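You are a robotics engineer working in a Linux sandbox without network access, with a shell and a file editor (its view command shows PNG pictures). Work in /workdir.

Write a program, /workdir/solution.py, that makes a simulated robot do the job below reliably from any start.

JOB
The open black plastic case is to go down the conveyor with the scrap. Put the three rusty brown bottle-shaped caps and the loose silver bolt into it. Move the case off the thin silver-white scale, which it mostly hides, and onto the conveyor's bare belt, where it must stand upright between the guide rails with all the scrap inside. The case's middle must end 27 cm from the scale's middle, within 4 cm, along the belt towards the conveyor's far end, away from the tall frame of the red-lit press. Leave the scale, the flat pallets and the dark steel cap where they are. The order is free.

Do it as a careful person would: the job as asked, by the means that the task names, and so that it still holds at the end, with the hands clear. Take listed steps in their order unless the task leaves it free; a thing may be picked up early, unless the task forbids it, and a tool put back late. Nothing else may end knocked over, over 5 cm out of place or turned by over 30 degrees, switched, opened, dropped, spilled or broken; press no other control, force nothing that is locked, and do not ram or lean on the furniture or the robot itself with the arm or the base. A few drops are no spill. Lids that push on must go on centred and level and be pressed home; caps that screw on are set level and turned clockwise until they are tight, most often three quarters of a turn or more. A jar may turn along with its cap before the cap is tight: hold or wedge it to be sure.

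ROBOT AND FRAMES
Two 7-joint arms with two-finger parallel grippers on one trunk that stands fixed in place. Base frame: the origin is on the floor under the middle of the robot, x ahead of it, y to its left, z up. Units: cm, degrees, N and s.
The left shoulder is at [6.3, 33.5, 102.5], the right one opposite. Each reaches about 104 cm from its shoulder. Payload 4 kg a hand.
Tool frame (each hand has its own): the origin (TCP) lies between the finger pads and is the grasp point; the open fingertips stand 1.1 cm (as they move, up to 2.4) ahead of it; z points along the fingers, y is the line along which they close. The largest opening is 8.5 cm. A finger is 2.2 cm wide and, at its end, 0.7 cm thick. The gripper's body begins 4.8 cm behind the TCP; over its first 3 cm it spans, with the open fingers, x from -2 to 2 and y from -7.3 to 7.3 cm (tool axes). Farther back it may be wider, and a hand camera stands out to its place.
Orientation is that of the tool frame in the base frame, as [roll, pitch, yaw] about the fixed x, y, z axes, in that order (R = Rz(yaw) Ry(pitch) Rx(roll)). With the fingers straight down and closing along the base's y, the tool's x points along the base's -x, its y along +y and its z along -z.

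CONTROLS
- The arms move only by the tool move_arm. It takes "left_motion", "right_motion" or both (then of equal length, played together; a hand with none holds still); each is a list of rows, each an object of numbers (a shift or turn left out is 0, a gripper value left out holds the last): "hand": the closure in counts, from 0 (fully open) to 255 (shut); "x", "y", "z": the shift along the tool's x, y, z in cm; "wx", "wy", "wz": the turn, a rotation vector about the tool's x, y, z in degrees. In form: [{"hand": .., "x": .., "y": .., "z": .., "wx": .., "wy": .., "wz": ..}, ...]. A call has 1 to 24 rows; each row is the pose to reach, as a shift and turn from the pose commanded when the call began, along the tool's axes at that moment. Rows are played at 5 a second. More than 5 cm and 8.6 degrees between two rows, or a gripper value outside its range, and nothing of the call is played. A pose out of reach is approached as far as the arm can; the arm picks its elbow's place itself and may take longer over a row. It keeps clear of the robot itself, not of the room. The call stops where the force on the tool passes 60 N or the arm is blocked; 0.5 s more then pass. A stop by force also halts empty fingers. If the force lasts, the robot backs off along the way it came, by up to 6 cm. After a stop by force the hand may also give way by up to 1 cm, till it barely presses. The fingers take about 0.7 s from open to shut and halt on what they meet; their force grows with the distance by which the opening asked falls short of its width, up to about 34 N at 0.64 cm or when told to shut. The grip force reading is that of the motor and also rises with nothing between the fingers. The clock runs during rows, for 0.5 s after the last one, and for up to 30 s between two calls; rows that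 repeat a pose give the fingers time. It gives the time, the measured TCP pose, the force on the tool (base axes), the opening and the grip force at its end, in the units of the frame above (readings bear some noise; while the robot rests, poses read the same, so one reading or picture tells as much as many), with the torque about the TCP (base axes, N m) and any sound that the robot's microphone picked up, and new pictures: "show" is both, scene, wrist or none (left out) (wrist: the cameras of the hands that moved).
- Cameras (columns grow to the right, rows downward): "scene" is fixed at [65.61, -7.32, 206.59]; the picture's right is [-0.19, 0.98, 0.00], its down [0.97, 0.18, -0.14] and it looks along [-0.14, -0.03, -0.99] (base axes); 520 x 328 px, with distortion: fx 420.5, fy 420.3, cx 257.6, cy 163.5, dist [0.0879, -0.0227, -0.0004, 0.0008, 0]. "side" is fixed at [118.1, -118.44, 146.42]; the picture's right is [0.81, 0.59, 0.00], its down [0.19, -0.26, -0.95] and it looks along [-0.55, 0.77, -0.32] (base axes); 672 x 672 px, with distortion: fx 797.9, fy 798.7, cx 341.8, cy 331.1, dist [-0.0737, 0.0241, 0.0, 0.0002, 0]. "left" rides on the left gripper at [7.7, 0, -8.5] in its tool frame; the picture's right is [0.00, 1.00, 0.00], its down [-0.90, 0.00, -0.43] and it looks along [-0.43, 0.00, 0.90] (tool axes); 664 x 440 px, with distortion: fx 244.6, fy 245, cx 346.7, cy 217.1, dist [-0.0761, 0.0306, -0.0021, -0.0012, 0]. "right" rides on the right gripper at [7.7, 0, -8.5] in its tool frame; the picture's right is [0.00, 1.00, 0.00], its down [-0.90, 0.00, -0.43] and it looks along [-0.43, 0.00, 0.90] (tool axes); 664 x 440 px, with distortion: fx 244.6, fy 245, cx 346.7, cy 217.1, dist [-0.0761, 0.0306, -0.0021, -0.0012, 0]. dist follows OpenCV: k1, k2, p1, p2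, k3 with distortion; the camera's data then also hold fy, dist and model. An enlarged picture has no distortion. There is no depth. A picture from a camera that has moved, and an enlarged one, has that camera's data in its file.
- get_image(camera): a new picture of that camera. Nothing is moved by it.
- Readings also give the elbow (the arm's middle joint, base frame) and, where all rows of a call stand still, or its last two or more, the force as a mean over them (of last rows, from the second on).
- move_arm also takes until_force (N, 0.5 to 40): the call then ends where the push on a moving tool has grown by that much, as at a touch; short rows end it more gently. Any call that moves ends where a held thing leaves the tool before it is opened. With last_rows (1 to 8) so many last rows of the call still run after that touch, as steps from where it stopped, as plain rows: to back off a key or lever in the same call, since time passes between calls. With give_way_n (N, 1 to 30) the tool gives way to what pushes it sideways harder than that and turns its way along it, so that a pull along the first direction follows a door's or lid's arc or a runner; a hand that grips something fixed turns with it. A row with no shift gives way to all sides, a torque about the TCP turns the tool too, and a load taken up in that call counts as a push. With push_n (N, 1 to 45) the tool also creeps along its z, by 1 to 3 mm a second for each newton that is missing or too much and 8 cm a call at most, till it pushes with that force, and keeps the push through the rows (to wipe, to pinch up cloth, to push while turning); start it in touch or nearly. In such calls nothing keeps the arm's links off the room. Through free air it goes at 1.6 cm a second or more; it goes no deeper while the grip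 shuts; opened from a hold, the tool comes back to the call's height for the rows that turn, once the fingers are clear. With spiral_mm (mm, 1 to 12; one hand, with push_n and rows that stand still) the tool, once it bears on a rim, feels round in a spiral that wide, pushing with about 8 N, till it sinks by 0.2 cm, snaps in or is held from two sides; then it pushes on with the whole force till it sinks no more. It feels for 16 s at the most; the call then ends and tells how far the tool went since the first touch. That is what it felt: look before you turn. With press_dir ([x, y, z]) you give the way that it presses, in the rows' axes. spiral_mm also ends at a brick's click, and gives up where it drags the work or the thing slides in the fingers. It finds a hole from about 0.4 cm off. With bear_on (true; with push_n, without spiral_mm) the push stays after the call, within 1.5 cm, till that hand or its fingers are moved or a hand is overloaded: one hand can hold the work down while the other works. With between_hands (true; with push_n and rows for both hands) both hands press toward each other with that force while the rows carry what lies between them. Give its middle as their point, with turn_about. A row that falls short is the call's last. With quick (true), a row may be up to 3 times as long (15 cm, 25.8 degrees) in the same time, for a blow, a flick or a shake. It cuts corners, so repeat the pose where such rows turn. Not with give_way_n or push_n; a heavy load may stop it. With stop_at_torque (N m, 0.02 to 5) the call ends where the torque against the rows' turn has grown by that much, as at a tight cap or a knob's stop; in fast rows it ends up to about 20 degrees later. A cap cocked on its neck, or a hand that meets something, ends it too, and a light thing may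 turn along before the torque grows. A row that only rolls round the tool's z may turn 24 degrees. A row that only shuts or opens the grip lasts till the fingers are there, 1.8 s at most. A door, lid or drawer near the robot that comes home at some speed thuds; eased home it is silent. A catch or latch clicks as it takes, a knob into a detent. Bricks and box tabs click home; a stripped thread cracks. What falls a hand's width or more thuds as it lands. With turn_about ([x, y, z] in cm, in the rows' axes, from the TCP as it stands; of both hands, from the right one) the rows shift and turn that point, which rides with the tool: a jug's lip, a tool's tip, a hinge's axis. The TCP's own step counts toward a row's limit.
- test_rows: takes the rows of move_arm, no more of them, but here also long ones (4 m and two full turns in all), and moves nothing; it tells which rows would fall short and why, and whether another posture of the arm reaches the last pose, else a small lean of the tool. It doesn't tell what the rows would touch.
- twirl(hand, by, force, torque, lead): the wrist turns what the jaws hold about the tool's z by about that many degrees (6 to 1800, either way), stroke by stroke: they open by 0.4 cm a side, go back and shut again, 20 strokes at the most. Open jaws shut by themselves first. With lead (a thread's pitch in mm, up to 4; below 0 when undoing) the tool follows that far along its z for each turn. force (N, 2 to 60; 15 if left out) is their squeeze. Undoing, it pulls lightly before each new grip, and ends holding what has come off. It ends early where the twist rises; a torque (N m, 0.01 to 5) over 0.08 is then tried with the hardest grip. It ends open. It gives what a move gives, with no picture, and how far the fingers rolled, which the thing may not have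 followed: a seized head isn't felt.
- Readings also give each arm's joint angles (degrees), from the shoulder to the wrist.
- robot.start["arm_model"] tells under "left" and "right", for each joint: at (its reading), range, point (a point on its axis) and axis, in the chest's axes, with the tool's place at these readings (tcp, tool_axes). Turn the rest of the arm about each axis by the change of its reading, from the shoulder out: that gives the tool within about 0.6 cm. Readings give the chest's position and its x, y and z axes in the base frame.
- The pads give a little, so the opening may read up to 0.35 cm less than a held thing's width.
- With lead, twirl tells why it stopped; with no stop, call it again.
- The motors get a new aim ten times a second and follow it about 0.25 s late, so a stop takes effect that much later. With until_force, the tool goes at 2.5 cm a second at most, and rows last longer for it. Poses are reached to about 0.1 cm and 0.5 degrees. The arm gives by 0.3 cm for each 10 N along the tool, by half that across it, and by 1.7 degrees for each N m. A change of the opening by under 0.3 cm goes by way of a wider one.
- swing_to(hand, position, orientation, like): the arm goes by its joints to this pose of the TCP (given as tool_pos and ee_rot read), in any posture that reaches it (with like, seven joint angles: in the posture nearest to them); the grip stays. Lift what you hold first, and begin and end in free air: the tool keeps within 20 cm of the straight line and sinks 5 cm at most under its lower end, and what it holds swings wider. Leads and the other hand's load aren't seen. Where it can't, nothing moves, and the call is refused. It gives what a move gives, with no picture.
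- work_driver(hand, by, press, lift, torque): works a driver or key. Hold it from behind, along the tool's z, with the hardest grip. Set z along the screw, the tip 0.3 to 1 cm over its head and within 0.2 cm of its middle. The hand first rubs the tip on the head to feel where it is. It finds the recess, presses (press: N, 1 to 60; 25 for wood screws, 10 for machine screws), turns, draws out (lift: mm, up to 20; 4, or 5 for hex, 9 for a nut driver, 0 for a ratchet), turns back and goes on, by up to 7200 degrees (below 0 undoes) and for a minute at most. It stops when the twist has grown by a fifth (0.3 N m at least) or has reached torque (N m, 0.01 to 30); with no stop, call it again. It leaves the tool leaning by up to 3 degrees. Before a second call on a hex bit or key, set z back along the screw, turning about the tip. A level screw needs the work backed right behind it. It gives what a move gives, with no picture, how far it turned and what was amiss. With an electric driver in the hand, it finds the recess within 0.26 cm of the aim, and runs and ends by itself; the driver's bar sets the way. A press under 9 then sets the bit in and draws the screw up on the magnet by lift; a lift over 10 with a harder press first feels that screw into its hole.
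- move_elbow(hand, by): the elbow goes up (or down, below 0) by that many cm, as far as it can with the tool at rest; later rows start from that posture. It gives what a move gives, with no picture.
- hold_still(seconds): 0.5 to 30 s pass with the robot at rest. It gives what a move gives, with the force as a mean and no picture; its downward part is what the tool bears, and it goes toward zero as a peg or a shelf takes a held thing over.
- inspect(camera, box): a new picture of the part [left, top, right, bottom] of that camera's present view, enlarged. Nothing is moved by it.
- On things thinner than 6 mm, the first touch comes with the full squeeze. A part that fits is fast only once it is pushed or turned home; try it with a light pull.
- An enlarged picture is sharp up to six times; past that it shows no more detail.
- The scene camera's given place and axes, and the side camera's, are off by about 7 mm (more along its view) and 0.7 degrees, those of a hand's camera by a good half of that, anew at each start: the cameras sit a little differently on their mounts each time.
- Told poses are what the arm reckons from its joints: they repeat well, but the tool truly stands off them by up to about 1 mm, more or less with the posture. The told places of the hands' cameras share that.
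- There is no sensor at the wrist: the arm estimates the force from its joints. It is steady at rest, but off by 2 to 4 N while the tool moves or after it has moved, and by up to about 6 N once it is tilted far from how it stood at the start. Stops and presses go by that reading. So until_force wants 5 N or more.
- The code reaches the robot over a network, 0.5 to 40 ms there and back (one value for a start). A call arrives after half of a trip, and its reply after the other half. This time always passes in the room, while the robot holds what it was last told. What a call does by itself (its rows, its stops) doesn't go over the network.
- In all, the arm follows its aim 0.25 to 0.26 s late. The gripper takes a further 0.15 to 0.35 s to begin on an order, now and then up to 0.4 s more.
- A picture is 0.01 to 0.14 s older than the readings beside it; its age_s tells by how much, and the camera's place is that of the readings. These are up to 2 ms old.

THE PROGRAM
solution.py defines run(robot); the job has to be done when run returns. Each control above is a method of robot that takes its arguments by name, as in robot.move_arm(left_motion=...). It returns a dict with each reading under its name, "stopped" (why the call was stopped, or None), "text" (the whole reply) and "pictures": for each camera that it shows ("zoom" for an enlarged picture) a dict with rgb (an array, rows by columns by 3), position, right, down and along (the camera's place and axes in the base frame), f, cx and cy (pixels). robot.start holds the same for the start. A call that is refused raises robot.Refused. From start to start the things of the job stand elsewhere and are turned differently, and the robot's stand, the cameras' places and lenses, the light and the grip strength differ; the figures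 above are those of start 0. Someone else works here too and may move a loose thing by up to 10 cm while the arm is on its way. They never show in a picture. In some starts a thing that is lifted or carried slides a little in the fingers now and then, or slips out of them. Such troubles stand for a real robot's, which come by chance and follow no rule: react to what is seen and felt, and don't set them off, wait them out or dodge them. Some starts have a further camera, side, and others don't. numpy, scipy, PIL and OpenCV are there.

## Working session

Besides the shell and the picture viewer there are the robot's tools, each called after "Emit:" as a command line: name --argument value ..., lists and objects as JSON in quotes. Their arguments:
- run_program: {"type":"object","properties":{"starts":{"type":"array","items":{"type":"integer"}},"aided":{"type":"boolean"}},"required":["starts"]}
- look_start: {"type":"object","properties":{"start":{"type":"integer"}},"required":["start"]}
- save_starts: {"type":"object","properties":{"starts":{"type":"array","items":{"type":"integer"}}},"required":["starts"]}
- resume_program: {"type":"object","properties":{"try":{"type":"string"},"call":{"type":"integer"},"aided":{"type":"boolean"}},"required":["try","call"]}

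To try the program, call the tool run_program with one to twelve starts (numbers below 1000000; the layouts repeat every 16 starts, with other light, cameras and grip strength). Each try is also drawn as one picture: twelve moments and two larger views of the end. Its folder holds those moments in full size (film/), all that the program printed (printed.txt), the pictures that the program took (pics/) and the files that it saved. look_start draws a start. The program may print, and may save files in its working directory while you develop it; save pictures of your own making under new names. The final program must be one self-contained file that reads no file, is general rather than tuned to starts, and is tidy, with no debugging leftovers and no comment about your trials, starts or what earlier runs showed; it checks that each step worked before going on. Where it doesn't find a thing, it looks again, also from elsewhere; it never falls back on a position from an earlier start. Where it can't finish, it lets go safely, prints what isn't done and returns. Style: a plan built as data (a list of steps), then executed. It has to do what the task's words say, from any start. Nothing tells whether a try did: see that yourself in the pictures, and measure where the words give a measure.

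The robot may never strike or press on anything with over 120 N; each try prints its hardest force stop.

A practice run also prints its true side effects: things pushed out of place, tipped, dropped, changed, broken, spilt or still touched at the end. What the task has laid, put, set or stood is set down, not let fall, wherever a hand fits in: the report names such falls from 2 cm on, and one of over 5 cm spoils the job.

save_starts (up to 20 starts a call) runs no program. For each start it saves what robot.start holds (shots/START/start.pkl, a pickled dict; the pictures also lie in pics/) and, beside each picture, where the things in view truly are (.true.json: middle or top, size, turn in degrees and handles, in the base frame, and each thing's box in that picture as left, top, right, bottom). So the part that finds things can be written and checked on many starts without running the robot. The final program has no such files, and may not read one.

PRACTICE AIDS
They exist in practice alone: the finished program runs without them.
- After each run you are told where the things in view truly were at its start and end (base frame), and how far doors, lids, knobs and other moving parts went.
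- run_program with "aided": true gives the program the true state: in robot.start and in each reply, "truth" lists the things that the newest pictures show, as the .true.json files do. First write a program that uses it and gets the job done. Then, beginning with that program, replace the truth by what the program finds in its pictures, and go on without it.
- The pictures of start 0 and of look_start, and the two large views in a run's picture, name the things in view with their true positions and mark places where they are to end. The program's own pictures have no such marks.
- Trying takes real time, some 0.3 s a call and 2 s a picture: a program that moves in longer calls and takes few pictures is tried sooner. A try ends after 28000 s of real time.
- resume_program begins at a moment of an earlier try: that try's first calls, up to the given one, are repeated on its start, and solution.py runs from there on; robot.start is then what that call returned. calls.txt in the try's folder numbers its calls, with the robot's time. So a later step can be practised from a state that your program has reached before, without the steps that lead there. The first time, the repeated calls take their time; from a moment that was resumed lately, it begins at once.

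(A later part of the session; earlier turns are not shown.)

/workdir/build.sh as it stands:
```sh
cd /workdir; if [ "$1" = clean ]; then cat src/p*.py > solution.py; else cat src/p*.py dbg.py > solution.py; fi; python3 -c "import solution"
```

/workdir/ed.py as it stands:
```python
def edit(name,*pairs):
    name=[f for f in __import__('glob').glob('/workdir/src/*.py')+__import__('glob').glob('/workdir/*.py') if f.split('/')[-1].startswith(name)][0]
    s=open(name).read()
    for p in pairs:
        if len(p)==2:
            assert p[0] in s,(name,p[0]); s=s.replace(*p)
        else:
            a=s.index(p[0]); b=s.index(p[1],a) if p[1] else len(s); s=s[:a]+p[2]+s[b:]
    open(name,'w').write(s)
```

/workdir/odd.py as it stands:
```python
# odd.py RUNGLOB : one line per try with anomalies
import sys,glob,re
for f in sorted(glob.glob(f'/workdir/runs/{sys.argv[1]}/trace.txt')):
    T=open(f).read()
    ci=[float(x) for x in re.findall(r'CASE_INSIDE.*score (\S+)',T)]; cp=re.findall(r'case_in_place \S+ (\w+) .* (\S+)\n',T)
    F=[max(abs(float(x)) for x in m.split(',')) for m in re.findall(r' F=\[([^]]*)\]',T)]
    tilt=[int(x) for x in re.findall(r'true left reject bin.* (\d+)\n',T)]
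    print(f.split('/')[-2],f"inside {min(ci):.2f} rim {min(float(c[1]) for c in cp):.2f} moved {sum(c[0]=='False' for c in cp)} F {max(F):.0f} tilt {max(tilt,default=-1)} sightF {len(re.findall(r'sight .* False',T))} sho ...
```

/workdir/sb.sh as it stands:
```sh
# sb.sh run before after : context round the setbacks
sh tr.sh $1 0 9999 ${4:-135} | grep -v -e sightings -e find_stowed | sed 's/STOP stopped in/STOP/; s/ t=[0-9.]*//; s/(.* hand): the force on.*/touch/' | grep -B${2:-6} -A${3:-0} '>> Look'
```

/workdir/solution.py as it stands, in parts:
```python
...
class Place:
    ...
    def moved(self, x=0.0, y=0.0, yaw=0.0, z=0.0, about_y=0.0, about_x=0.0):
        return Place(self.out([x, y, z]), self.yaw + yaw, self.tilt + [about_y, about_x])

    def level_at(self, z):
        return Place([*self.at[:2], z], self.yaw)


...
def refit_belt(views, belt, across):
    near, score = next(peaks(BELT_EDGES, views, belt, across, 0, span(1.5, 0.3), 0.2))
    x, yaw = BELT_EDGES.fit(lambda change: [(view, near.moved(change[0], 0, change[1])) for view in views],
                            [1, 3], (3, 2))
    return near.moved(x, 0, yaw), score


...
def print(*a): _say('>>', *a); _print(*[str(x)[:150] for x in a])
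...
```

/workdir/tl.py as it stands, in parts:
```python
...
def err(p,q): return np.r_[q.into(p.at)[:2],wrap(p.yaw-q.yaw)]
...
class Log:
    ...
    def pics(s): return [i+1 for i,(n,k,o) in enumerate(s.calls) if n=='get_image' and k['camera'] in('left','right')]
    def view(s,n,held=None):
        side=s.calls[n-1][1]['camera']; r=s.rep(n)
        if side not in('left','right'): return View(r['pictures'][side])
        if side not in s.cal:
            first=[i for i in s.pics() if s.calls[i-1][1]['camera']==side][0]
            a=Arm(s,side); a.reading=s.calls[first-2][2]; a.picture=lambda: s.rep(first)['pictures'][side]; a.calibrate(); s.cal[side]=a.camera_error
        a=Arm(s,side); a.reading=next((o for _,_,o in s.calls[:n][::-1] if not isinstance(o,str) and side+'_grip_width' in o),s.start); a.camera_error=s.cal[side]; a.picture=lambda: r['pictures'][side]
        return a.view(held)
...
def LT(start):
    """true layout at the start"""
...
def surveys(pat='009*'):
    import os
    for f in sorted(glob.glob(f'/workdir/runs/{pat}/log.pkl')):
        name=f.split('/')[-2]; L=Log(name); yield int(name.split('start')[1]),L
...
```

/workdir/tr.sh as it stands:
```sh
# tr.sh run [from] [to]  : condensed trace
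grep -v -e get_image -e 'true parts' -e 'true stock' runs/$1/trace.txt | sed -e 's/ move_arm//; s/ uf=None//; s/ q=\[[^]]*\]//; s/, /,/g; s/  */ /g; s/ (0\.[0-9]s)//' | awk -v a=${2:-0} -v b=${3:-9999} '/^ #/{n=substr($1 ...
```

Emit:
run_program --starts '[71008,315,360,348,316,325,333,162]' --aided true

```text
start 71008: the program ran to its end; ended at 285 s after 123 calls; force stops 0; side effects: none; picture: runs/029_start71008/film.png
truly, at the start (base frame, cm): rusty cap middle [59.9, -37.0, 87.4], turned -58.0 degrees; left reject bin middle [68.3, -19.9, 92.1], turned 0.0 degrees; rusty cap middle [62.8, 40.3, 89.4], turned 75.0 degrees; rusty cap middle [68.8, 24.5, 87.4], turned -128.0 degrees; bolt middle [59.4, 31.9, 84.4], turned 164.0 degrees; side conveyor middle [56.9, 3.7, 45.2], turned 0.0 degrees
truly, at the end (base frame, cm): rusty cap middle [71.8, 9.6, 87.8], turned -118.0 degrees; left reject bin middle [66.9, 9.4, 90.2], turned 1.0 degrees; rusty cap middle [67.9, 12.3, 87.8], turned 31.0 degrees; rusty cap middle [63.9, 16.2, 87.8], turned -69.0 degrees; bolt middle [62.7, 6.1, 84.8], turned -135.0 degrees; side conveyor middle [56.9, 3.7, 45.2], turned 0.0 degrees; stock steel cap middle [61.3, 61.0, 89.4], turned 0.0 degrees; conveyor pallet middle [69.1, -51.2, 86.2], turned 1.0 degrees; conveyor pallet middle [67.2, 41.9, 86.2], turned 1.0 degrees; conveyor pallet middle [66.8, 60.5, 86.2], turned 1.0 degrees; conveyor pallet middle [69.5, -69.9, 86.2], turned 1.0 degrees; conveyor pallet middle [66.4, 79.2, 86.2], turned 1.0 degrees
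truly, parts that move: parts scale tare button slides from 0 (shut) to 2 (open) mm: 1.9 at the start, -0 to 2 on the way, -0 at the end
Done: the case stands at its goal with all the scrap in it.

start 315: the program ran to its end; ended at 279 s after 120 calls; force stops 0; side effects: none; picture: runs/029_start315/film.png
truly, at the start (base frame, cm): rusty cap middle [59.7, -45.9, 87.4], turned -90.0 degrees; left reject bin middle [67.8, -24.9, 92.1], turned 0.0 degrees; rusty cap middle [59.5, 34.8, 89.4], turned 53.0 degrees; rusty cap middle [55.6, 14.3, 87.4], turned -19.0 degrees; bolt middle [74.1, 10.1, 84.4], turned 88.0 degrees; side conveyor middle [56.9, -1.3, 45.2], turned 0.0 degrees
truly, at the end (base frame, cm): rusty cap middle [71.0, 0.6, 87.8], turned -14.0 degrees; left reject bin middle [66.8, 4.5, 90.2], turned 2.0 degrees; rusty cap middle [69.8, 9.4, 87.8], turned 54.0 degrees; rusty cap middle [65.0, 2.3, 87.8], turned -64.0 degrees; bolt middle [63.9, 11.3, 84.8], turned 106.0 degrees; side conveyor middle [56.9, -1.3, 45.2], turned 0.0 degrees; stock steel cap middle [60.7, 56.0, 89.4], turned 0.0 degrees; conveyor pallet middle [66.2, 55.5, 86.2], turned 1.0 degrees; conveyor pallet middle [68.6, -56.2, 86.2], turned 1.0 degrees; conveyor pallet middle [66.6, 36.9, 86.2], turned 1.0 degrees; conveyor pallet middle [65.9, 74.2, 86.2], turned 1.0 degrees; conveyor pallet middle [69.0, -74.9, 86.2], turned 1.0 degrees; parts scale middle [67.8, -22.0, 84.4], turned 180.0 degrees
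truly, parts that move: parts scale tare button slides from 0 (shut) to 2 (open) mm: 1.9 at the start, -0 to 2 on the way, -0 at the end
Done: the case stands at its goal with all the scrap in it.

start 360: the program ran to its end; ended at 385 s after 179 calls; force stops 0; side effects: none; picture: runs/029_start360/film.png
truly, at the start (base frame, cm): rusty cap middle [82.7, 25.4, 87.4], turned 8.0 degrees; left reject bin middle [61.2, 31.4, 92.1], turned 45.0 degrees; rusty cap middle [19.7, 76.6, 89.4], turned -56.0 degrees; rusty cap middle [44.6, 62.6, 87.4], turned 47.0 degrees; bolt middle [53.5, 52.4, 84.4], turned -154.0 degrees; side conveyor middle [41.1, 39.3, 45.2], turned 45.0 degrees; parts scale middle [59.2, 33.4, 84.4], turned -135.0 degrees
truly, at the end (base frame, cm): rusty cap middle [42.1, 46.3, 87.8], turned -92.0 degrees; left reject bin middle [39.9, 51.6, 90.2], turned 46.0 degrees; rusty cap middle [33.5, 55.0, 87.8], turned -83.0 degrees; rusty cap middle [45.4, 55.8, 87.8], turned 63.0 degrees; bolt middle [38.4, 57.0, 84.8], turned 90.0 degrees; side conveyor middle [41.1, 39.3, 45.2], turned 45.0 degrees; parts scale tare button middle [49.2, 35.6, 85.4], slid to -0.0 (shut 0.0, open 0.2); parts scale middle [59.2, 33.4, 84.4], turned -135.0 degrees
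truly, parts that move: parts scale tare button slides from 0 (shut) to 2 (open) mm: 1.9 at the start, -0 to 2 on the way, -0 at the end
Looking again: stopped in row 7 (left hand): the held thing left the tool; the commanded pose is now the measured one
Looking again: stopped in row 7 (left hand): the held thing left the tool; the commanded pose is now the measured one
Looking again: stopped in row 10 (left hand): the held thing left the tool; the commanded pose is now the measured one
Done: the case stands at its goal with all the scrap in it.

start 348: the program ran to its end; ended at 299 s after 125 calls; force stops 0; side effects: none; picture: runs/029_start348/film.png
truly, at the start (base frame, cm): rusty cap middle [57.9, -35.9, 87.4], turned 82.0 degrees; left reject bin middle [68.4, -19.9, 92.1], turned 0.0 degrees; rusty cap middle [59.3, 41.9, 89.4], turned 123.0 degrees; rusty cap middle [68.2, 23.7, 87.4], turned 5.0 degrees; bolt middle [66.3, 11.4, 84.4], turned -176.0 degrees; side conveyor middle [56.9, 3.7, 45.2], turned 0.0 degrees
truly, at the end (base frame, cm): rusty cap middle [71.7, 9.4, 87.8], turned -97.0 degrees; left reject bin middle [66.8, 9.4, 90.2], turned 2.0 degrees; rusty cap middle [65.0, 7.1, 87.8], turned 64.0 degrees; rusty cap middle [66.6, 16.3, 87.8], turned 23.0 degrees; bolt middle [62.6, 14.3, 84.8], turned -59.0 degrees; side conveyor middle [56.9, 3.7, 45.2], turned 0.0 degrees; stock steel cap middle [61.4, 61.0, 89.4], turned 0.0 degrees; conveyor pallet middle [67.3, 41.9, 86.2], turned 1.0 degrees; conveyor pallet middle [69.3, -51.2, 86.2], turned 1.0 degrees; conveyor pallet middle [66.9, 60.5, 86.2], turned 1.0 degrees; conveyor pallet middle [69.7, -69.9, 86.2], turned 1.0 degrees; conveyor pallet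 middle [66.5, 79.2, 86.2], turned 1.0 degrees
truly, parts that move: parts scale tare button slides from 0 (shut) to 2 (open) mm: 1.9 at the start, -0 to 2 on the way, -0 at the end
Done: the case stands at its goal with all the scrap in it.

start 316: the program ran to its end; ended at 373 s after 167 calls; force stops 0; side effects: none; picture: runs/029_start316/film.png
truly, at the start (base frame, cm): rusty cap middle [57.9, -35.9, 87.4], turned 82.0 degrees; left reject bin middle [68.4, -19.9, 92.1], turned 0.0 degrees; rusty cap middle [59.3, 41.9, 89.4], turned 123.0 degrees; rusty cap middle [68.2, 23.7, 87.4], turned 5.0 degrees; bolt middle [66.3, 11.4, 84.4], turned -176.0 degrees; side conveyor middle [56.9, 3.7, 45.2], turned 0.0 degrees
truly, at the end (base frame, cm): rusty cap middle [66.0, 8.5, 87.8], turned 118.0 degrees; left reject bin middle [66.7, 9.5, 90.2], turned 1.0 degrees; rusty cap middle [70.7, 5.3, 87.8], turned 117.0 degrees; rusty cap middle [66.4, 16.4, 87.8], turned 70.0 degrees; bolt middle [62.2, 15.0, 84.8], turned -60.0 degrees; side conveyor middle [56.9, 3.7, 45.2], turned 0.0 degrees; stock steel cap middle [61.4, 61.0, 89.4], turned 0.0 degrees; conveyor pallet middle [67.3, 41.9, 86.2], turned 1.0 degrees; conveyor pallet middle [69.3, -51.2, 86.2], turned 1.0 degrees; conveyor pallet middle [66.9, 60.5, 86.2], turned 1.0 degrees; conveyor pallet middle [69.7, -69.9, 86.2], turned 1.0 degrees; conveyor pallet middle [66.5, 79.2, 86.2], turned 1.0 degrees
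truly, parts that move: parts scale tare button slides from 0 (shut) to 2 (open) mm: 1.9 at the start, -0 to 2 on the way, -0 at the end
Looking again: stopped in row 12 (right hand): the held thing left the tool; the commanded pose is now the measured one
Looking again: stopped in row 8 (left hand): the held thing left the tool; the commanded pose is now the measured one
Done: the case stands at its goal with all the scrap in it.

start 325: the program ran to its end; ended at 262 s after 118 calls; force stops 0; side effects: none; picture: runs/029_start325/film.png
truly, at the start (base frame, cm): rusty cap middle [57.9, -50.5, 87.4], turned -131.0 degrees; left reject bin middle [65.5, -33.3, 92.1], turned 0.0 degrees; rusty cap middle [57.4, 26.8, 89.4], turned -78.0 degrees; rusty cap middle [69.4, 2.9, 87.4], turned -96.0 degrees; bolt middle [56.0, -6.5, 84.4], turned 147.0 degrees; side conveyor middle [56.9, -6.3, 45.2], turned 0.0 degrees
truly, at the end (base frame, cm): rusty cap middle [67.1, -3.9, 87.8], turned -71.0 degrees; left reject bin middle [64.8, -3.9, 90.2], turned 1.0 degrees; rusty cap middle [67.6, 1.1, 87.8], turned -93.0 degrees; rusty cap middle [64.0, -7.9, 87.8], turned -171.0 degrees; bolt middle [60.7, 2.1, 84.8], turned 135.0 degrees; side conveyor middle [56.9, -6.3, 45.2], turned 0.0 degrees; stock steel cap middle [58.5, 47.7, 89.4], turned 0.0 degrees; conveyor pallet middle [64.0, 47.2, 86.2], turned 1.0 degrees; conveyor pallet middle [63.6, 65.8, 86.2], turned 1.0 degrees; conveyor pallet middle [66.3, -64.6, 86.2], turned 1.0 degrees; parts scale middle [65.5, -30.4, 84.4], turned 180.0 degrees; conveyor pallet middle [64.4, 28.5, 86.2], turned 1.0 degrees; parts scale tare button middle [60.0, -21.8, 85.4], slid to -0.0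 (shut 0.0, open 0.2)
truly, parts that move: parts scale tare button slides from 0 (shut) to 2 (open) mm: 1.9 at the start, -0 to 2 on the way, -0 at the end
Done: the case stands at its goal with all the scrap in it.

start 333: the program ran to its end; ended at 382 s after 160 calls; force stops 0; side effects: none; picture: runs/029_start333/film.png
truly, at the start (base frame, cm): rusty cap middle [60.5, -50.4, 87.4], turned 167.0 degrees; left reject bin middle [65.5, -31.9, 92.1], turned 0.0 degrees; rusty cap middle [68.9, 33.6, 89.4], turned -61.0 degrees; rusty cap middle [57.9, -3.9, 87.4], turned 95.0 degrees; bolt middle [73.4, -3.0, 84.4], turned 100.0 degrees; side conveyor middle [56.9, -11.3, 45.2], turned 0.0 degrees; parts scale middle [65.5, -29.0, 84.4], turned 180.0 degrees
truly, at the end (base frame, cm): rusty cap middle [69.3, -6.4, 87.8], turned 172.0 degrees; left reject bin middle [65.0, -2.4, 90.2], turned 1.0 degrees; rusty cap middle [67.1, 3.5, 87.8], turned -76.0 degrees; rusty cap middle [62.2, -4.7, 87.8], turned 140.0 degrees; bolt middle [62.2, 4.4, 84.8], turned 116.0 degrees; side conveyor middle [56.9, -11.3, 45.2], turned 0.0 degrees; stock steel cap middle [58.5, 49.1, 89.4], turned 0.0 degrees; conveyor pallet middle [64.0, 48.6, 86.2], turned 1.0 degrees; conveyor pallet middle [66.3, -63.2, 86.2], turned 1.0 degrees; conveyor pallet middle [63.6, 67.2, 86.2], turned 1.0 degrees; conveyor pallet middle [64.4, 29.9, 86.2], turned 1.0 degrees; parts scale middle [65.5, -29.0, 84.4], turned 180.0 degrees; parts scale tare button middle [60.0, -20.4, 85.4], slid to -0.0 (shut 0.0, open 0.2)
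truly, parts that move: parts scale tare button slides from 0 (shut) to 2 (open) mm: 1.9 at the start, -0 to 2 on the way, -0 at the end
Looking again: the fingers didn't get hold of the bolt
Looking again: the bolt isn't where it was seen
Done: the case stands at its goal with all the scrap in it.

start 162: the program ran to its end; ended at 391 s after 175 calls; force stops 0; side effects: none; picture: runs/029_start162/film.png
truly, at the start (base frame, cm): rusty cap middle [57.9, -39.5, 87.4], turned -14.0 degrees; left reject bin middle [65.5, -21.8, 92.1], turned 0.0 degrees; rusty cap middle [72.8, 38.9, 89.4], turned 6.0 degrees; rusty cap middle [65.0, 14.0, 87.4], turned -171.0 degrees; bolt middle [59.4, 25.2, 84.4], turned 167.0 degrees; side conveyor middle [56.9, -1.3, 45.2], turned 0.0 degrees
truly, at the end (base frame, cm): rusty cap middle [63.0, 6.3, 87.8], turned 11.0 degrees; left reject bin middle [65.0, 7.4, 90.2], turned 1.0 degrees; rusty cap middle [71.9, 10.4, 87.8], turned -32.0 degrees; rusty cap middle [60.9, 13.2, 87.8], turned -80.0 degrees; bolt middle [69.2, 1.3, 84.8], turned 135.0 degrees; side conveyor middle [56.9, -1.3, 45.2], turned 0.0 degrees; stock steel cap middle [58.5, 59.1, 89.4], turned 0.0 degrees; conveyor pallet middle [66.3, -53.1, 86.2], turned 1.0 degrees; conveyor pallet middle [64.4, 40.0, 86.2], turned 1.0 degrees; conveyor pallet middle [64.0, 58.6, 86.2], turned 1.0 degrees; conveyor pallet middle [66.7, -71.8, 86.2], turned 1.0 degrees; conveyor pallet middle [63.6, 77.3, 86.2], turned 1.0 degrees; parts scale middle [65.5, -18.9, 84.4], turned 180.0 degrees
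truly, parts that move: parts scale tare button slides from 0 (shut) to 2 (open) mm: 1.9 at the start, -0 to 2 on the way, -0 at the end
Looking again: stopped in row 12 (right hand): the held thing left the tool; the commanded pose is now the measured one
Looking again: the fingers didn't get hold of the bolt
Done: the case stands at its goal with all the scrap in it.
```

```bash
cd /workdir && cat /tmp/scene.txt; python3 odd.py '023*'
```

```text
plain 156 [3.72 2.31 4.08 5.14] min score 1.68 bad 5 [[ 22.     0.69   1.17   0.47   5.14   0.53   1.34]
 [324.     3.52   1.55   3.04  -0.11   0.51   1.42]
 [335.     1.85   0.61   1.02   4.46   0.73   1.4 ]]
blue 52 [3.52 2.01 3.7  2.2 ] min score 1.79 bad 1 [[324.     3.52   1.55   3.04  -0.11   0.51   1.41]]
orange 52 [3.52 2.01 3.7  2.2 ] min score 1.79 bad 1 [[324.     3.52   1.55   3.04  -0.11   0.51   1.41]]
```

```bash
cd /workdir && rm -rf runs/029*/pics; python3 odd.py '029*'; for s in 360 316; do echo == $s; sh sb.sh 029_start$s 6 0 105 | grep -v '>>'; done; echo == 333; grep 'true bolt' runs/029_start333/trace.txt | head -2; grep -B3 -A1 -e 'sight .* False' runs/029_start333/trace.txt | cut -c1-150; grep bolt_sightings runs/029_start333/trace.txt | head -9 | cut -c1-110
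```

```text
029_start162 inside 0.80 rim 0.52 moved 0 F 7 tilt 1 sightF 0 short 0 ['1.00', '1.00']
029_start315 inside 0.81 rim 0.72 moved 0 F 9 tilt 2 sightF 0 short 0 ['1.00', '1.00']
029_start316 inside 0.64 rim 0.74 moved 0 F 10 tilt 1 sightF 0 short 0 ['1.00', '0.99', '0.99']
029_start325 inside 0.74 rim 0.75 moved 0 F 10 tilt 1 sightF 0 short 0 ['1.00', '0.99']
029_start333 inside 0.71 rim 0.64 moved 0 F 8 tilt 1 sightF 3 short 0 ['0.99', '0.98']
029_start348 inside 0.82 rim 0.71 moved 0 F 8 tilt 3 sightF 0 short 0 ['1.00', '1.00']
029_start360 inside 0.71 rim 0.60 moved 0 F 10 tilt 2 sightF 0 short 0 ['0.98', '0.99', '0.99', '0.99']
029_start71008 inside 0.81 rim 0.58 moved 0 F 7 tilt 1 sightF 0 short 0 ['1.00', '1.00']
== 360
 #41 left rows=2 p=[44.56,62.69,87.21] F=[2.7,0.2,-0.7] w=3.52/22.1 
 true rusty cap [44.5,62.7,87.4] 47.0 0
 #42 left rows=4 p=[44.52,62.64,90.7] F=[0.4,-1.2,-3.4] w=3.52/21.5 
 true rusty cap [44.5,62.6,90.9] 46.0 0
 #43 left rows=22 p=[42.91,53.84,92.76] F=[2.6,0.1,-1.5] w=0.0/13.8 STOP row 7 (left h
 true rusty cap [44.0,63.3,87.4] 63.0 0
--
 #116 left rows=16 uf=7.0 p=[19.82,76.57,89.27] F=[0.6,0.6,-2.1] w=6.64/0.0 
 #117 left rows=2 p=[19.82,76.59,89.28] F=[1.2,-0.6,-2.5] w=3.52/21.8 
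 #118 left rows=4 p=[19.72,76.6,92.73] F=[2.4,-0.4,-4.2] w=3.52/21.7 
 true rusty cap [19.6,76.6,92.8] -56.0 1
 #119 left rows=17 p=[23.82,70.22,97.72] F=[4.7,-1.1,-1.9] w=0.0/17.3 STOP row 7 (left
 true rusty cap [19.9,76.3,89.4] -56.0 0
--
 #136 left rows=17 uf=7.0 p=[19.89,76.33,89.2] F=[3.3,-0.8,-2.0] w=6.59/0.0 
 #137 left rows=2 p=[19.88,76.34,89.22] F=[2.4,0.1,-2.0] w=3.52/22.1 
 #138 left rows=4 p=[19.78,76.28,92.72] F=[1.5,1.3,-3.0] w=3.52/22.6 
 true rusty cap [19.8,76.3,92.9] -56.0 1
 #139 left rows=17 p=[26.83,65.03,99.87] F=[1.3,1.5,0.7] w=0.0/17.9 STOP row 10 (left 
 true rusty cap [22.2,72.6,89.4] -59.0 0
== 316
 #40 right rows=17 uf=7.0 p=[67.95,23.32,87.07] F=[-2.5,-1.0,0.9] w=6.63/0.1 
 #41 right rows=2 p=[67.93,23.3,87.19] F=[-2.2,-0.5,2.6] w=3.59/35.5 
 #42 right rows=4 p=[67.94,23.36,90.55] F=[-2.6,-0.6,-3.3] w=3.59/35.7 
 true rusty cap [68.2,23.7,90.8] 6.0 0
 #43 right rows=12 p=[68.12,4.2,95.37] F=[-0.7,-0.9,0.0] w=0.0/28.8 STOP row 12 (right
 true rusty cap [69.4,10.5,87.4] 29.0 0
--
 #99 left rows=17 uf=7.0 p=[59.24,41.87,89.25] F=[0.9,1.3,0.5] w=6.63/0.0 
 #100 left rows=2 p=[59.23,41.91,89.25] F=[1.0,1.0,0.8] w=3.51/34.9 
 #101 left rows=4 p=[59.2,41.85,92.65] F=[0.7,-0.1,-2.6] w=3.51/35.2 
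 true rusty cap [59.2,41.8,92.8] 123.0 0
 #102 left rows=21 p=[62.62,32.0,95.68] F=[-0.8,0.0,-0.5] w=0.0/29.2 STOP row 8 (left 
 true rusty cap [61.4,38.7,89.4] 132.0 0
== 333
      true bolt [73.4, -3.0, 84.4] 100.0 0
      true bolt [72.4, 6.9, 84.4] 100.0 0
    #41 move_arm right t=107.4 rows=22 uf=7.0 p=[72.48, 5.92, 92.94] F=[1.1, -1.6, 1.1] w=3.64/0.0 q=[18, 62, -4, 33, -26, 72, -96]  
    #42 get_image {'camera': 'right'}
  bolt_sightings (0.0s) [(0.29, 'bolt_[72.6  4.5 83.5]85')]
  sight (0.0s) False bolt_[72.6  6.9 83.5]101
>> Looking again: the bolt isn't where it was seen
--
    #56 move_arm right t=144.7 rows=22 uf=None p=[72.31, 6.11, 103.73] F=[0.2, -1.6, 0.7] w=8.51/0.1 q=[14, 58, -26, 26, -5, 77, 76]  
    #57 get_image {'camera': 'right'}
  bolt_sightings (0.0s) [(0.43, 'bolt_[72.2  6.9 83.5]101')]
  sight (0.0s) False bolt_[72.6  7.1 83.5]101
    #58 move_arm right t=146.3 rows=2 uf=None p=[72.31, 6.1, 103.73] F=[-0.2, -0.8, 0.7] w=3.61/0.1 q=[14, 58, -26, 26, -5, 77, 76]  
    #59 move_arm right t=151.4 rows=22 uf=7.0 p=[72.4, 6.28, 92.98] F=[0.4, -0.6, 0.1] w=3.61/0.1 q=[14, 64, -25, 32, -5, 70, 78]  
    #60 get_image {'camera': 'right'}
  bolt_sightings (0.0s) [(0.46, 'bolt_[72.2  6.7 83.5]101')]
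  sight (0.0s) False bolt_[72.6  7.1 83.5]101
  reach_for (1.0s) right [ 72.41   6.21  86.47 101.16  30.    -9.  ] open 3.6 cost 4.53
  bolt_sightings (0.2s) [(0.62, 'bolt_[73.6 -3.5 83.5]97'), (0.45, 'bolt_[73.4 -2.8 83.5]97'), (0.38, 'bolt_[7
  bolt_sightings (0.0s) [(0.73, 'bolt_[73.6 -3.1 83.5]101')]
  bolt_sightings (0.0s) [(0.49, 'bolt_[73.4 -3.1 83.5]101')]
  bolt_sightings (0.2s) [(0.78, 'bolt_[72.6  7.1 83.5]101'), (0.45, 'bolt_[72.4  6.5 83.5]101'), (0.16, 'bolt_
  bolt_sightings (0.0s) [(0.58, 'bolt_[72.6  6.9 83.5]101')]
  bolt_sightings (0.0s) [(0.29, 'bolt_[72.6  4.5 83.5]85')]
  bolt_sightings (0.1s) [(0.78, 'bolt_[72.6  7.1 83.5]101'), (0.43, 'bolt_[72.4  6.4 83.5]101'), (0.05, 'bolt_
  bolt_sightings (0.0s) [(0.43, 'bolt_[72.2  6.9 83.5]101')]
  bolt_sightings (0.0s) [(0.46, 'bolt_[72.2  6.7 83.5]101')]
```

```bash
cd /workdir && python3 - <<'E'
from ed import edit
edit('p1',('ROUNDS = 12','ROUNDS = 15'))
edit('p8',('refit_belt(views, world.belt, 4)','refit_belt(views, world.belt, 7)'))
E
cat > x.py <<'E'
from tl import *
cv2.setNumThreads(1)
E=[]
for s,L in list(surveys('029*'))+list(surveys('018*')):
    w=LT(s); V=[L.view(n) for n in L.pics()[2:5]]
    for dx in (-5,0,5): E.append(err(refit_belt(V,w.belt.moved(dx,0,dx/5),7)[0],w.belt)[[0,2]])
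print(len(E),np.abs(E).max(0))
E
OMP_NUM_THREADS=1 timeout 500 python3 x.py; cat /tmp/scene.txt | grep -v '^ ' | cut -c1-150; sh build.sh clean; md5sum solution.py
```

```text
60 [0.8  0.14]
plain 156 [3.72 2.31 4.08 5.14] min score 1.68 bad 5 [[ 22.     0.69   1.17   0.47   5.14   0.53   1.34]
blue 52 [3.52 2.01 3.7  2.2 ] min score 1.79 bad 1 [[324.     3.52   1.55   3.04  -0.11   0.51   1.41]]
orange 52 [3.52 2.01 3.7  2.2 ] min score 1.79 bad 1 [[324.     3.52   1.55   3.04  -0.11   0.51   1.41]]
bright 52 [3.52 2.01 6.74 2.2 ] min score 1.81 bad 2 [[324.     3.52   1.54   3.04  -0.11   0.51   1.45]
dark 52 [3.52 2.02 3.7  2.2 ] min score 1.73 bad 1 [[324.     3.52   1.54   3.04  -0.11   0.51   1.39]]
green 52 [3.52 2.01 3.7  2.2 ] min score 1.79 bad 1 [[324.     3.52   1.55   3.04  -0.11   0.51   1.42]]
pink 52 [3.52 2.01 3.7  2.2 ] min score 1.79 bad 1 [[324.     3.52   1.55   3.04  -0.11   0.51   1.42]]
a93d6bc560748e76e55b6abde35343da  solution.py
```

```bash
cd /workdir && python3 - <<'E'
from ed import edit
edit('p4',('near.level_at(z), 6, 14,','near.level_at(z), 8, 14,'))
E
sh build.sh clean; awk 'length>120' solution.py | wc -l; grep -c -i -e truth -e 'open(' -e pickle solution.py; md5sum solution.py
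```

```text
0
0
9c1e225164f0b54b6a1cff00138ba63b  solution.py
```

Emit:
run_program --starts '[324,335,90000,90001,90002,90003,90005,90006,90007,90008,90009,90010]'

```text
start 324: the program ran to its end; ended at 330 s after 144 calls; force stops 0; side effects: none; picture: runs/030_start324/film.png
truly, at the start (base frame, cm): rusty cap middle [72.7, -40.9, 87.4], turned 42.0 degrees; left reject bin middle [65.5, -22.6, 92.1], turned 0.0 degrees; rusty cap middle [66.0, 35.0, 89.4], turned 10.0 degrees; rusty cap middle [68.6, -3.4, 87.4], turned 81.0 degrees; bolt middle [67.1, 9.9, 84.4], turned 128.0 degrees; side conveyor middle [56.9, -1.3, 45.2], turned 0.0 degrees
truly, at the end (base frame, cm): rusty cap middle [70.2, 10.9, 87.8], turned 88.0 degrees; left reject bin middle [64.9, 6.7, 90.2], turned 1.0 degrees; rusty cap middle [69.0, 2.7, 87.8], turned 41.0 degrees; rusty cap middle [63.0, 4.7, 87.8], turned 64.0 degrees; bolt middle [61.8, 13.9, 84.8], turned 133.0 degrees; side conveyor middle [56.9, -1.3, 45.2], turned 0.0 degrees; stock steel cap middle [58.5, 58.3, 89.4], turned 0.0 degrees; conveyor pallet middle [66.3, -53.9, 86.2], turned 1.0 degrees; conveyor pallet middle [64.0, 57.8, 86.2], turned 1.0 degrees; conveyor pallet middle [64.4, 39.2, 86.2], turned 1.0 degrees; conveyor pallet middle [66.7, -72.6, 86.2], turned 1.0 degrees; conveyor pallet middle [63.6, 76.5, 86.2], turned 1.0 degrees; parts scale middle [65.5, -19.7, 84.4], turned 180.0 degrees
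truly, parts that move: parts scale tare button slides from 0 (shut) to 2 (open) mm: 1.9 at the start, -0 to 2 on the way, -0 at the end
Looking again: the fingers didn't get hold of the bolt
Done: the case stands at its goal with all the scrap in it.

start 335: the program ran to its end; ended at 338 s after 147 calls; force stops 0; side effects: none; picture: runs/030_start335/film.png
truly, at the start (base frame, cm): rusty cap middle [57.3, -48.7, 87.4], turned 72.0 degrees; left reject bin middle [65.5, -28.7, 92.1], turned 0.0 degrees; rusty cap middle [59.8, 36.2, 89.4], turned 59.0 degrees; rusty cap middle [57.1, 1.7, 87.4], turned 83.0 degrees; bolt middle [60.3, 19.1, 84.4], turned 57.0 degrees; side conveyor middle [56.9, -1.3, 45.2], turned 0.0 degrees; parts scale middle [65.5, -25.8, 84.4], turned 180.0 degrees
truly, at the end (base frame, cm): rusty cap middle [68.9, 6.8, 87.8], turned 118.0 degrees; left reject bin middle [65.0, 0.7, 90.2], turned 1.0 degrees; rusty cap middle [69.2, -3.2, 87.8], turned 44.0 degrees; rusty cap middle [61.8, 4.5, 87.8], turned 54.0 degrees; bolt middle [62.2, -2.5, 84.8], turned 45.0 degrees; side conveyor middle [56.9, -1.3, 45.2], turned 0.0 degrees; stock steel cap middle [58.5, 52.2, 89.4], turned 0.0 degrees; conveyor pallet middle [64.0, 51.7, 86.2], turned 1.0 degrees; conveyor pallet middle [66.3, -60.1, 86.2], turned 1.0 degrees; conveyor pallet middle [64.4, 33.1, 86.2], turned 1.0 degrees; conveyor pallet middle [63.6, 70.3, 86.2], turned 1.0 degrees; parts scale middle [65.5, -25.8, 84.4], turned 180.0 degrees; parts scale tare button middle [60.0, -17.2, 85.4], slid to -0.0 (shut 0.0, open 0.2); conveyor pallet middle [66.7, -78.7, 86.2], turned 1.0 degrees
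truly, parts that move: parts scale tare button slides from 0 (shut) to 2 (open) mm: 1.9 at the start, -0 to 2 on the way, -0 at the end
Looking again: the fingers didn't get hold of the bolt
Done: the case stands at its goal with all the scrap in it.

start 90000: the program ran to its end; ended at 284 s after 124 calls; force stops 0; side effects: none; picture: runs/030_start90000/film.png
truly, at the start (base frame, cm): rusty cap middle [59.9, -37.0, 87.4], turned -58.0 degrees; left reject bin middle [68.3, -19.9, 92.1], turned 0.0 degrees; rusty cap middle [62.8, 40.3, 89.4], turned 75.0 degrees; rusty cap middle [68.8, 24.5, 87.4], turned -128.0 degrees; bolt middle [59.4, 31.9, 84.4], turned 164.0 degrees; side conveyor middle [56.9, 3.7, 45.2], turned 0.0 degrees
truly, at the end (base frame, cm): rusty cap middle [71.7, 9.5, 87.8], turned -118.0 degrees; left reject bin middle [66.6, 9.4, 90.2], turned 1.0 degrees; rusty cap middle [67.1, 12.3, 87.8], turned 32.0 degrees; rusty cap middle [63.3, 16.1, 87.8], turned -71.0 degrees; bolt middle [63.5, 7.3, 84.8], turned 150.0 degrees; side conveyor middle [56.9, 3.7, 45.2], turned 0.0 degrees; stock steel cap middle [61.3, 61.0, 89.4], turned 0.0 degrees; conveyor pallet middle [67.2, 41.9, 86.2], turned 1.0 degrees; conveyor pallet middle [69.1, -51.2, 86.2], turned 1.0 degrees; conveyor pallet middle [66.8, 60.5, 86.2], turned 1.0 degrees; conveyor pallet middle [69.5, -69.9, 86.2], turned 1.0 degrees; conveyor pallet middle [66.4, 79.2, 86.2], turned 1.0 degrees
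truly, parts that move: parts scale tare button slides from 0 (shut) to 2 (open) mm: 1.9 at the start, -0 to 2 on the way, -0 at the end
Done: the case stands at its goal with all the scrap in it.

start 90001: the program ran to its end; ended at 334 s after 149 calls; force stops 0; side effects: none; picture: runs/030_start90001/film.png
truly, at the start (base frame, cm): rusty cap middle [62.9, -36.6, 87.4], turned -61.0 degrees; left reject bin middle [65.5, -20.3, 92.1], turned 0.0 degrees; rusty cap middle [60.6, 45.5, 89.4], turned 156.0 degrees; rusty cap middle [64.1, 26.1, 87.4], turned -177.0 degrees; bolt middle [60.0, 5.8, 84.4], turned -164.0 degrees; side conveyor middle [56.9, -1.3, 45.2], turned 0.0 degrees
truly, at the end (base frame, cm): rusty cap middle [64.0, 14.9, 87.8], turned -62.0 degrees; left reject bin middle [65.0, 9.0, 90.2], turned 1.0 degrees; rusty cap middle [69.2, 10.7, 85.7], turned 17.0 degrees; rusty cap middle [67.2, 3.7, 87.8], turned -147.0 degrees; bolt middle [62.0, 5.7, 84.8], turned -135.0 degrees; side conveyor middle [56.9, -1.3, 45.2], turned 0.0 degrees; stock steel cap middle [58.5, 60.7, 89.4], turned 0.0 degrees; conveyor pallet middle [66.3, -51.6, 86.2], turned 1.0 degrees; conveyor pallet middle [64.4, 41.6, 86.2], turned 1.0 degrees; conveyor pallet middle [64.0, 60.2, 86.2], turned 1.0 degrees; conveyor pallet middle [66.7, -70.2, 86.2], turned 1.0 degrees; conveyor pallet middle [63.6, 78.8, 86.2], turned 1.0 degrees
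truly, parts that move: parts scale tare button slides from 0 (shut) to 2 (open) mm: 1.9 at the start, -0 to 2 on the way, -0 at the end
Looking again: stopped in row 10 (left hand): the held thing left the tool; the commanded pose is now the measured one
Done: the case stands at its goal with all the scrap in it.

start 90002: the program ran to its end; ended at 287 s after 122 calls; force stops 0; side effects: none; picture: runs/030_start90002/film.png
truly, at the start (base frame, cm): rusty cap middle [57.9, -39.5, 87.4], turned -14.0 degrees; left reject bin middle [65.5, -21.8, 92.1], turned 0.0 degrees; rusty cap middle [72.8, 38.9, 89.4], turned 6.0 degrees; rusty cap middle [65.0, 14.0, 87.4], turned -171.0 degrees; bolt middle [59.4, 25.2, 84.4], turned 167.0 degrees; side conveyor middle [56.9, -1.3, 45.2], turned 0.0 degrees
truly, at the end (base frame, cm): rusty cap middle [68.1, 7.8, 87.8], turned 11.0 degrees; left reject bin middle [65.1, 7.5, 90.2], turned 1.0 degrees; rusty cap middle [72.0, 10.6, 87.8], turned 1.0 degrees; rusty cap middle [64.3, 3.4, 87.8], turned 114.0 degrees; bolt middle [63.2, 14.6, 84.8], turned -133.0 degrees; side conveyor middle [56.9, -1.3, 45.2], turned 0.0 degrees; stock steel cap middle [58.5, 59.1, 89.4], turned 0.0 degrees; conveyor pallet middle [66.3, -53.1, 86.2], turned 1.0 degrees; conveyor pallet middle [64.4, 40.0, 86.2], turned 1.0 degrees; conveyor pallet middle [64.0, 58.6, 86.2], turned 1.0 degrees; conveyor pallet middle [66.7, -71.8, 86.2], turned 1.0 degrees; conveyor pallet middle [63.6, 77.3, 86.2], turned 1.0 degrees; parts scale middle [65.5, -18.9, 84.4], turned 180.0 degrees
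truly, parts that move: parts scale tare button slides from 0 (shut) to 2 (open) mm: 1.9 at the start, -0 to 2 on the way, -0 at the end
Done: the case stands at its goal with all the scrap in it.

start 90003: the program ran to its end; ended at 395 s after 181 calls; force stops 0; side effects: none; picture: runs/030_start90003/film.png
truly, at the start (base frame, cm): rusty cap middle [58.6, -35.8, 87.4], turned -162.0 degrees; left reject bin middle [65.5, -16.4, 92.1], turned 0.0 degrees; rusty cap middle [72.5, 46.5, 89.4], turned -105.0 degrees; rusty cap middle [74.3, 13.2, 87.4], turned 42.0 degrees; bolt middle [53.6, -2.1, 84.4], turned -92.0 degrees; side conveyor middle [56.9, 3.7, 45.2], turned 0.0 degrees
truly, at the end (base frame, cm): rusty cap middle [64.1, 12.9, 87.8], turned -137.0 degrees; left reject bin middle [65.0, 13.0, 90.2], turned 2.0 degrees; rusty cap middle [71.9, 16.1, 87.8], turned -135.0 degrees; rusty cap middle [62.0, 19.8, 87.8], turned 117.0 degrees; bolt middle [61.0, 10.6, 84.8], turned -63.0 degrees; side conveyor middle [56.9, 3.7, 45.2], turned 0.0 degrees; stock steel cap middle [58.5, 64.5, 89.4], turned 0.0 degrees; conveyor pallet middle [64.4, 45.4, 86.2], turned 1.0 degrees; conveyor pallet middle [66.3, -47.7, 86.2], turned 1.0 degrees; conveyor pallet middle [64.0, 64.0, 86.2], turned 1.0 degrees; conveyor pallet middle [66.7, -66.4, 86.2], turned 1.0 degrees
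truly, parts that move: parts scale tare button slides from 0 (shut) to 2 (open) mm: 1.9 at the start, -0 to 2 on the way, -0 at the end
Looking again: stopped in row 4 (left hand): the held thing left the tool; the commanded pose is now the measured one
Looking again: stopped in row 9 (left hand): the held thing left the tool; the commanded pose is now the measured one
Done: the case stands at its goal with all the scrap in it.

start 90005: the program ran to its end; ended at 269 s after 121 calls; force stops 0; side effects: none; picture: runs/030_start90005/film.png
truly, at the start (base frame, cm): rusty cap middle [57.9, -50.5, 87.4], turned -131.0 degrees; left reject bin middle [65.5, -33.3, 92.1], turned 0.0 degrees; rusty cap middle [57.4, 26.8, 89.4], turned -78.0 degrees; rusty cap middle [69.4, 2.9, 87.4], turned -96.0 degrees; bolt middle [56.0, -6.5, 84.4], turned 147.0 degrees; side conveyor middle [56.9, -6.3, 45.2], turned 0.0 degrees
truly, at the end (base frame, cm): rusty cap middle [60.2, -5.2, 87.8], turned -162.0 degrees; left reject bin middle [64.9, -4.0, 90.2], turned 1.0 degrees; rusty cap middle [67.7, 0.1, 87.8], turned -33.0 degrees; rusty cap middle [64.0, -8.2, 87.8], turned -171.0 degrees; bolt middle [60.8, 1.9, 84.8], turned 135.0 degrees; side conveyor middle [56.9, -6.3, 45.2], turned 0.0 degrees; stock steel cap middle [58.5, 47.7, 89.4], turned 0.0 degrees; conveyor pallet middle [64.0, 47.2, 86.2], turned 1.0 degrees; conveyor pallet middle [66.3, -64.6, 86.2], turned 1.0 degrees; conveyor pallet middle [63.6, 65.8, 86.2], turned 1.0 degrees; parts scale middle [65.5, -30.4, 84.4], turned 180.0 degrees; conveyor pallet middle [64.4, 28.5, 86.2], turned 1.0 degrees; parts scale tare button middle [60.0, -21.8, 85.4], slid to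 -0.0 (shut 0.0, open 0.2)
truly, parts that move: parts scale tare button slides from 0 (shut) to 2 (open) mm: 1.9 at the start, -0 to 2 on the way, -0 at the end
Done: the case stands at its goal with all the scrap in it.

start 90006: the program ran to its end; ended at 280 s after 122 calls; force stops 0; side effects: none; picture: runs/030_start90006/film.png
truly, at the start (base frame, cm): rusty cap middle [76.0, -42.3, 87.4], turned 29.0 degrees; left reject bin middle [70.5, -23.3, 92.1], turned 0.0 degrees; rusty cap middle [70.0, 34.2, 89.4], turned 176.0 degrees; rusty cap middle [77.7, 22.4, 87.4], turned -102.0 degrees; bolt middle [62.0, 7.1, 84.4], turned 77.0 degrees; side conveyor middle [61.9, -1.3, 45.2], turned 0.0 degrees
truly, at the end (base frame, cm): rusty cap middle [73.0, 6.1, 87.8], turned 75.0 degrees; left reject bin middle [70.1, 6.2, 90.2], turned 1.0 degrees; rusty cap middle [69.1, 2.0, 87.8], turned -140.0 degrees; rusty cap middle [75.0, 10.2, 87.8], turned -26.0 degrees; bolt middle [67.2, 11.2, 84.8], turned 47.0 degrees; side conveyor middle [61.9, -1.3, 45.2], turned 0.0 degrees; stock steel cap middle [63.5, 57.7, 89.4], turned 0.0 degrees; conveyor pallet middle [69.0, 57.2, 86.2], turned 1.0 degrees; conveyor pallet middle [71.3, -54.6, 86.2], turned 1.0 degrees; conveyor pallet middle [69.4, 38.6, 86.2], turned 1.0 degrees; conveyor pallet middle [71.7, -73.2, 86.2], turned 1.0 degrees; conveyor pallet middle [68.6, 75.8, 86.2], turned 1.0 degrees; parts scale middle [70.5, -20.4, 84.4], turned 180.0 degrees
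truly, parts that move: parts scale tare button slides from 0 (shut) to 2 (open) mm: 1.9 at the start, -0 to 2 on the way, -0 at the end
Done: the case stands at its goal with all the scrap in it.

start 90007: the program ran to its end; ended at 326 s after 143 calls; force stops 0; side effects: none; picture: runs/030_start90007/film.png
truly, at the start (base frame, cm): rusty cap middle [58.6, -50.4, 87.4], turned -75.0 degrees; left reject bin middle [65.5, -31.0, 92.1], turned 0.0 degrees; rusty cap middle [72.4, 30.8, 89.4], turned -46.0 degrees; rusty cap middle [72.9, -11.1, 87.4], turned 56.0 degrees; bolt middle [59.5, 16.8, 84.4], turned -68.0 degrees; side conveyor middle [56.9, -11.3, 45.2], turned 0.0 degrees
truly, at the end (base frame, cm): rusty cap middle [68.9, 4.4, 87.8], turned -49.0 degrees; left reject bin middle [65.0, -1.6, 90.2], turned 1.0 degrees; rusty cap middle [69.1, -5.7, 87.8], turned -151.0 degrees; rusty cap middle [62.1, -2.8, 87.8], turned 122.0 degrees; bolt middle [60.2, 5.3, 84.7], turned -41.0 degrees; side conveyor middle [56.9, -11.3, 45.2], turned 0.0 degrees; stock steel cap middle [58.5, 49.9, 89.4], turned 0.0 degrees; conveyor pallet middle [64.0, 49.4, 86.2], turned 1.0 degrees; conveyor pallet middle [66.3, -62.3, 86.2], turned 1.0 degrees; conveyor pallet middle [64.4, 30.8, 86.2], turned 1.0 degrees; conveyor pallet middle [63.6, 68.1, 86.2], turned 1.0 degrees; parts scale middle [65.5, -28.1, 84.4], turned 180.0 degrees; parts scale tare button middle [60.0, -19.5, 85.4], slid to -0.0 (shut 0.0, open 0.2)
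truly, parts that move: parts scale tare button slides from 0 (shut) to 2 (open) mm: 1.9 at the start, -0 to 2 on the way, -0 at the end
Looking again: stopped in row 22 (right hand): the held thing left the tool; the commanded pose is now the measured one
Done: the case stands at its goal with all the scrap in it.

start 90008: the program ran to its end; ended at 333 s after 157 calls; force stops 0; side effects: none; picture: runs/030_start90008/film.png
truly, at the start (base frame, cm): rusty cap middle [82.7, 25.4, 87.4], turned 8.0 degrees; left reject bin middle [61.2, 31.4, 92.1], turned 45.0 degrees; rusty cap middle [19.7, 76.6, 89.4], turned -56.0 degrees; rusty cap middle [44.6, 62.6, 87.4], turned 47.0 degrees; bolt middle [53.5, 52.4, 84.4], turned -154.0 degrees; side conveyor middle [41.1, 39.3, 45.2], turned 45.0 degrees; parts scale middle [59.2, 33.4, 84.4], turned -135.0 degrees
truly, at the end (base frame, cm): rusty cap middle [42.4, 46.6, 87.8], turned -93.0 degrees; left reject bin middle [40.1, 51.6, 90.2], turned 46.0 degrees; rusty cap middle [33.7, 55.0, 87.8], turned -116.0 degrees; rusty cap middle [43.7, 57.9, 87.8], turned 83.0 degrees; bolt middle [38.5, 57.1, 84.7], turned 94.0 degrees; side conveyor middle [41.1, 39.3, 45.2], turned 45.0 degrees; parts scale tare button middle [49.2, 35.6, 85.4], slid to -0.0 (shut 0.0, open 0.2); parts scale middle [59.2, 33.4, 84.4], turned -135.0 degrees
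truly, parts that move: parts scale tare button slides from 0 (shut) to 2 (open) mm: 1.9 at the start, -0 to 2 on the way, -0 at the end
Looking again: the bolt slipped from the fingers
Looking again: stopped in row 9 (left hand): the held thing left the tool; the commanded pose is now the measured one
Done: the case stands at its goal with all the scrap in it.

start 90009: the program ran to its end; ended at 273 s after 123 calls; force stops 0; side effects: none; picture: runs/030_start90009/film.png
truly, at the start (base frame, cm): rusty cap middle [73.5, -47.0, 87.4], turned 170.0 degrees; left reject bin middle [65.5, -27.2, 92.1], turned 0.0 degrees; rusty cap middle [67.0, 36.7, 89.4], turned -83.0 degrees; rusty cap middle [69.9, 7.2, 87.4], turned 113.0 degrees; bolt middle [58.0, -2.7, 84.4], turned 47.0 degrees; side conveyor middle [56.9, -6.3, 45.2], turned 0.0 degrees
truly, at the end (base frame, cm): rusty cap middle [68.2, 2.3, 87.8], turned 170.0 degrees; left reject bin middle [65.2, 2.2, 90.2], turned 1.0 degrees; rusty cap middle [69.3, 8.1, 87.8], turned -83.0 degrees; rusty cap middle [61.1, 8.1, 87.8], turned -142.0 degrees; bolt middle [61.6, -2.0, 84.8], turned 46.0 degrees; side conveyor middle [56.9, -6.3, 45.2], turned 0.0 degrees; stock steel cap middle [58.5, 53.8, 89.4], turned 0.0 degrees; conveyor pallet middle [64.0, 53.3, 86.2], turned 1.0 degrees; conveyor pallet middle [66.3, -58.5, 86.2], turned 1.0 degrees; conveyor pallet middle [64.4, 34.6, 86.2], turned 1.0 degrees; conveyor pallet middle [63.6, 71.9, 86.2], turned 1.0 degrees; parts scale middle [65.5, -24.3, 84.4], turned 180.0 degrees; conveyor pallet middle [66.7, -77.1, 86.2], turned 1.0 degrees
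truly, parts that move: parts scale tare button slides from 0 (shut) to 2 (open) mm: 1.9 at the start, -0 to 2 on the way, -0 at the end
Done: the case stands at its goal with all the scrap in it.

start 90010: the program ran to its end; ended at 267 s after 120 calls; force stops 0; side effects: none; picture: runs/030_start90010/film.png
truly, at the start (base frame, cm): rusty cap middle [62.5, -42.9, 87.4], turned 57.0 degrees; left reject bin middle [65.5, -26.5, 92.1], turned 0.0 degrees; rusty cap middle [71.7, 38.5, 89.4], turned -14.0 degrees; rusty cap middle [66.0, -5.1, 87.4], turned 112.0 degrees; bolt middle [56.9, 8.5, 84.4], turned -109.0 degrees; side conveyor middle [56.9, -6.3, 45.2], turned 0.0 degrees; parts scale middle [65.5, -23.6, 84.4], turned 180.0 degrees
truly, at the end (base frame, cm): rusty cap middle [68.1, 0.9, 87.8], turned 16.0 degrees; left reject bin middle [64.8, 2.9, 90.2], turned 1.0 degrees; rusty cap middle [68.7, 8.9, 87.8], turned -44.0 degrees; rusty cap middle [62.8, 6.9, 87.8], turned 155.0 degrees; bolt middle [61.0, 0.0, 84.8], turned -135.0 degrees; side conveyor middle [56.9, -6.3, 45.2], turned 0.0 degrees; stock steel cap middle [58.5, 54.4, 89.4], turned 0.0 degrees; conveyor pallet middle [64.0, 53.9, 86.2], turned 1.0 degrees; conveyor pallet middle [66.3, -57.9, 86.2], turned 1.0 degrees; conveyor pallet middle [64.4, 35.3, 86.2], turned 1.0 degrees; conveyor pallet middle [63.6, 72.6, 86.2], turned 1.0 degrees; parts scale middle [65.5, -23.6, 84.4], turned 180.0 degrees; conveyor pallet middle [66.7, -76.5, 86.2], turned 1.0 degrees
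truly, parts that move: parts scale tare button slides from 0 (shut) to 2 (open) mm: 1.9 at the start, -0 to 2 on the way, -0 at the end
Done: the case stands at its goal with all the scrap in it.
```

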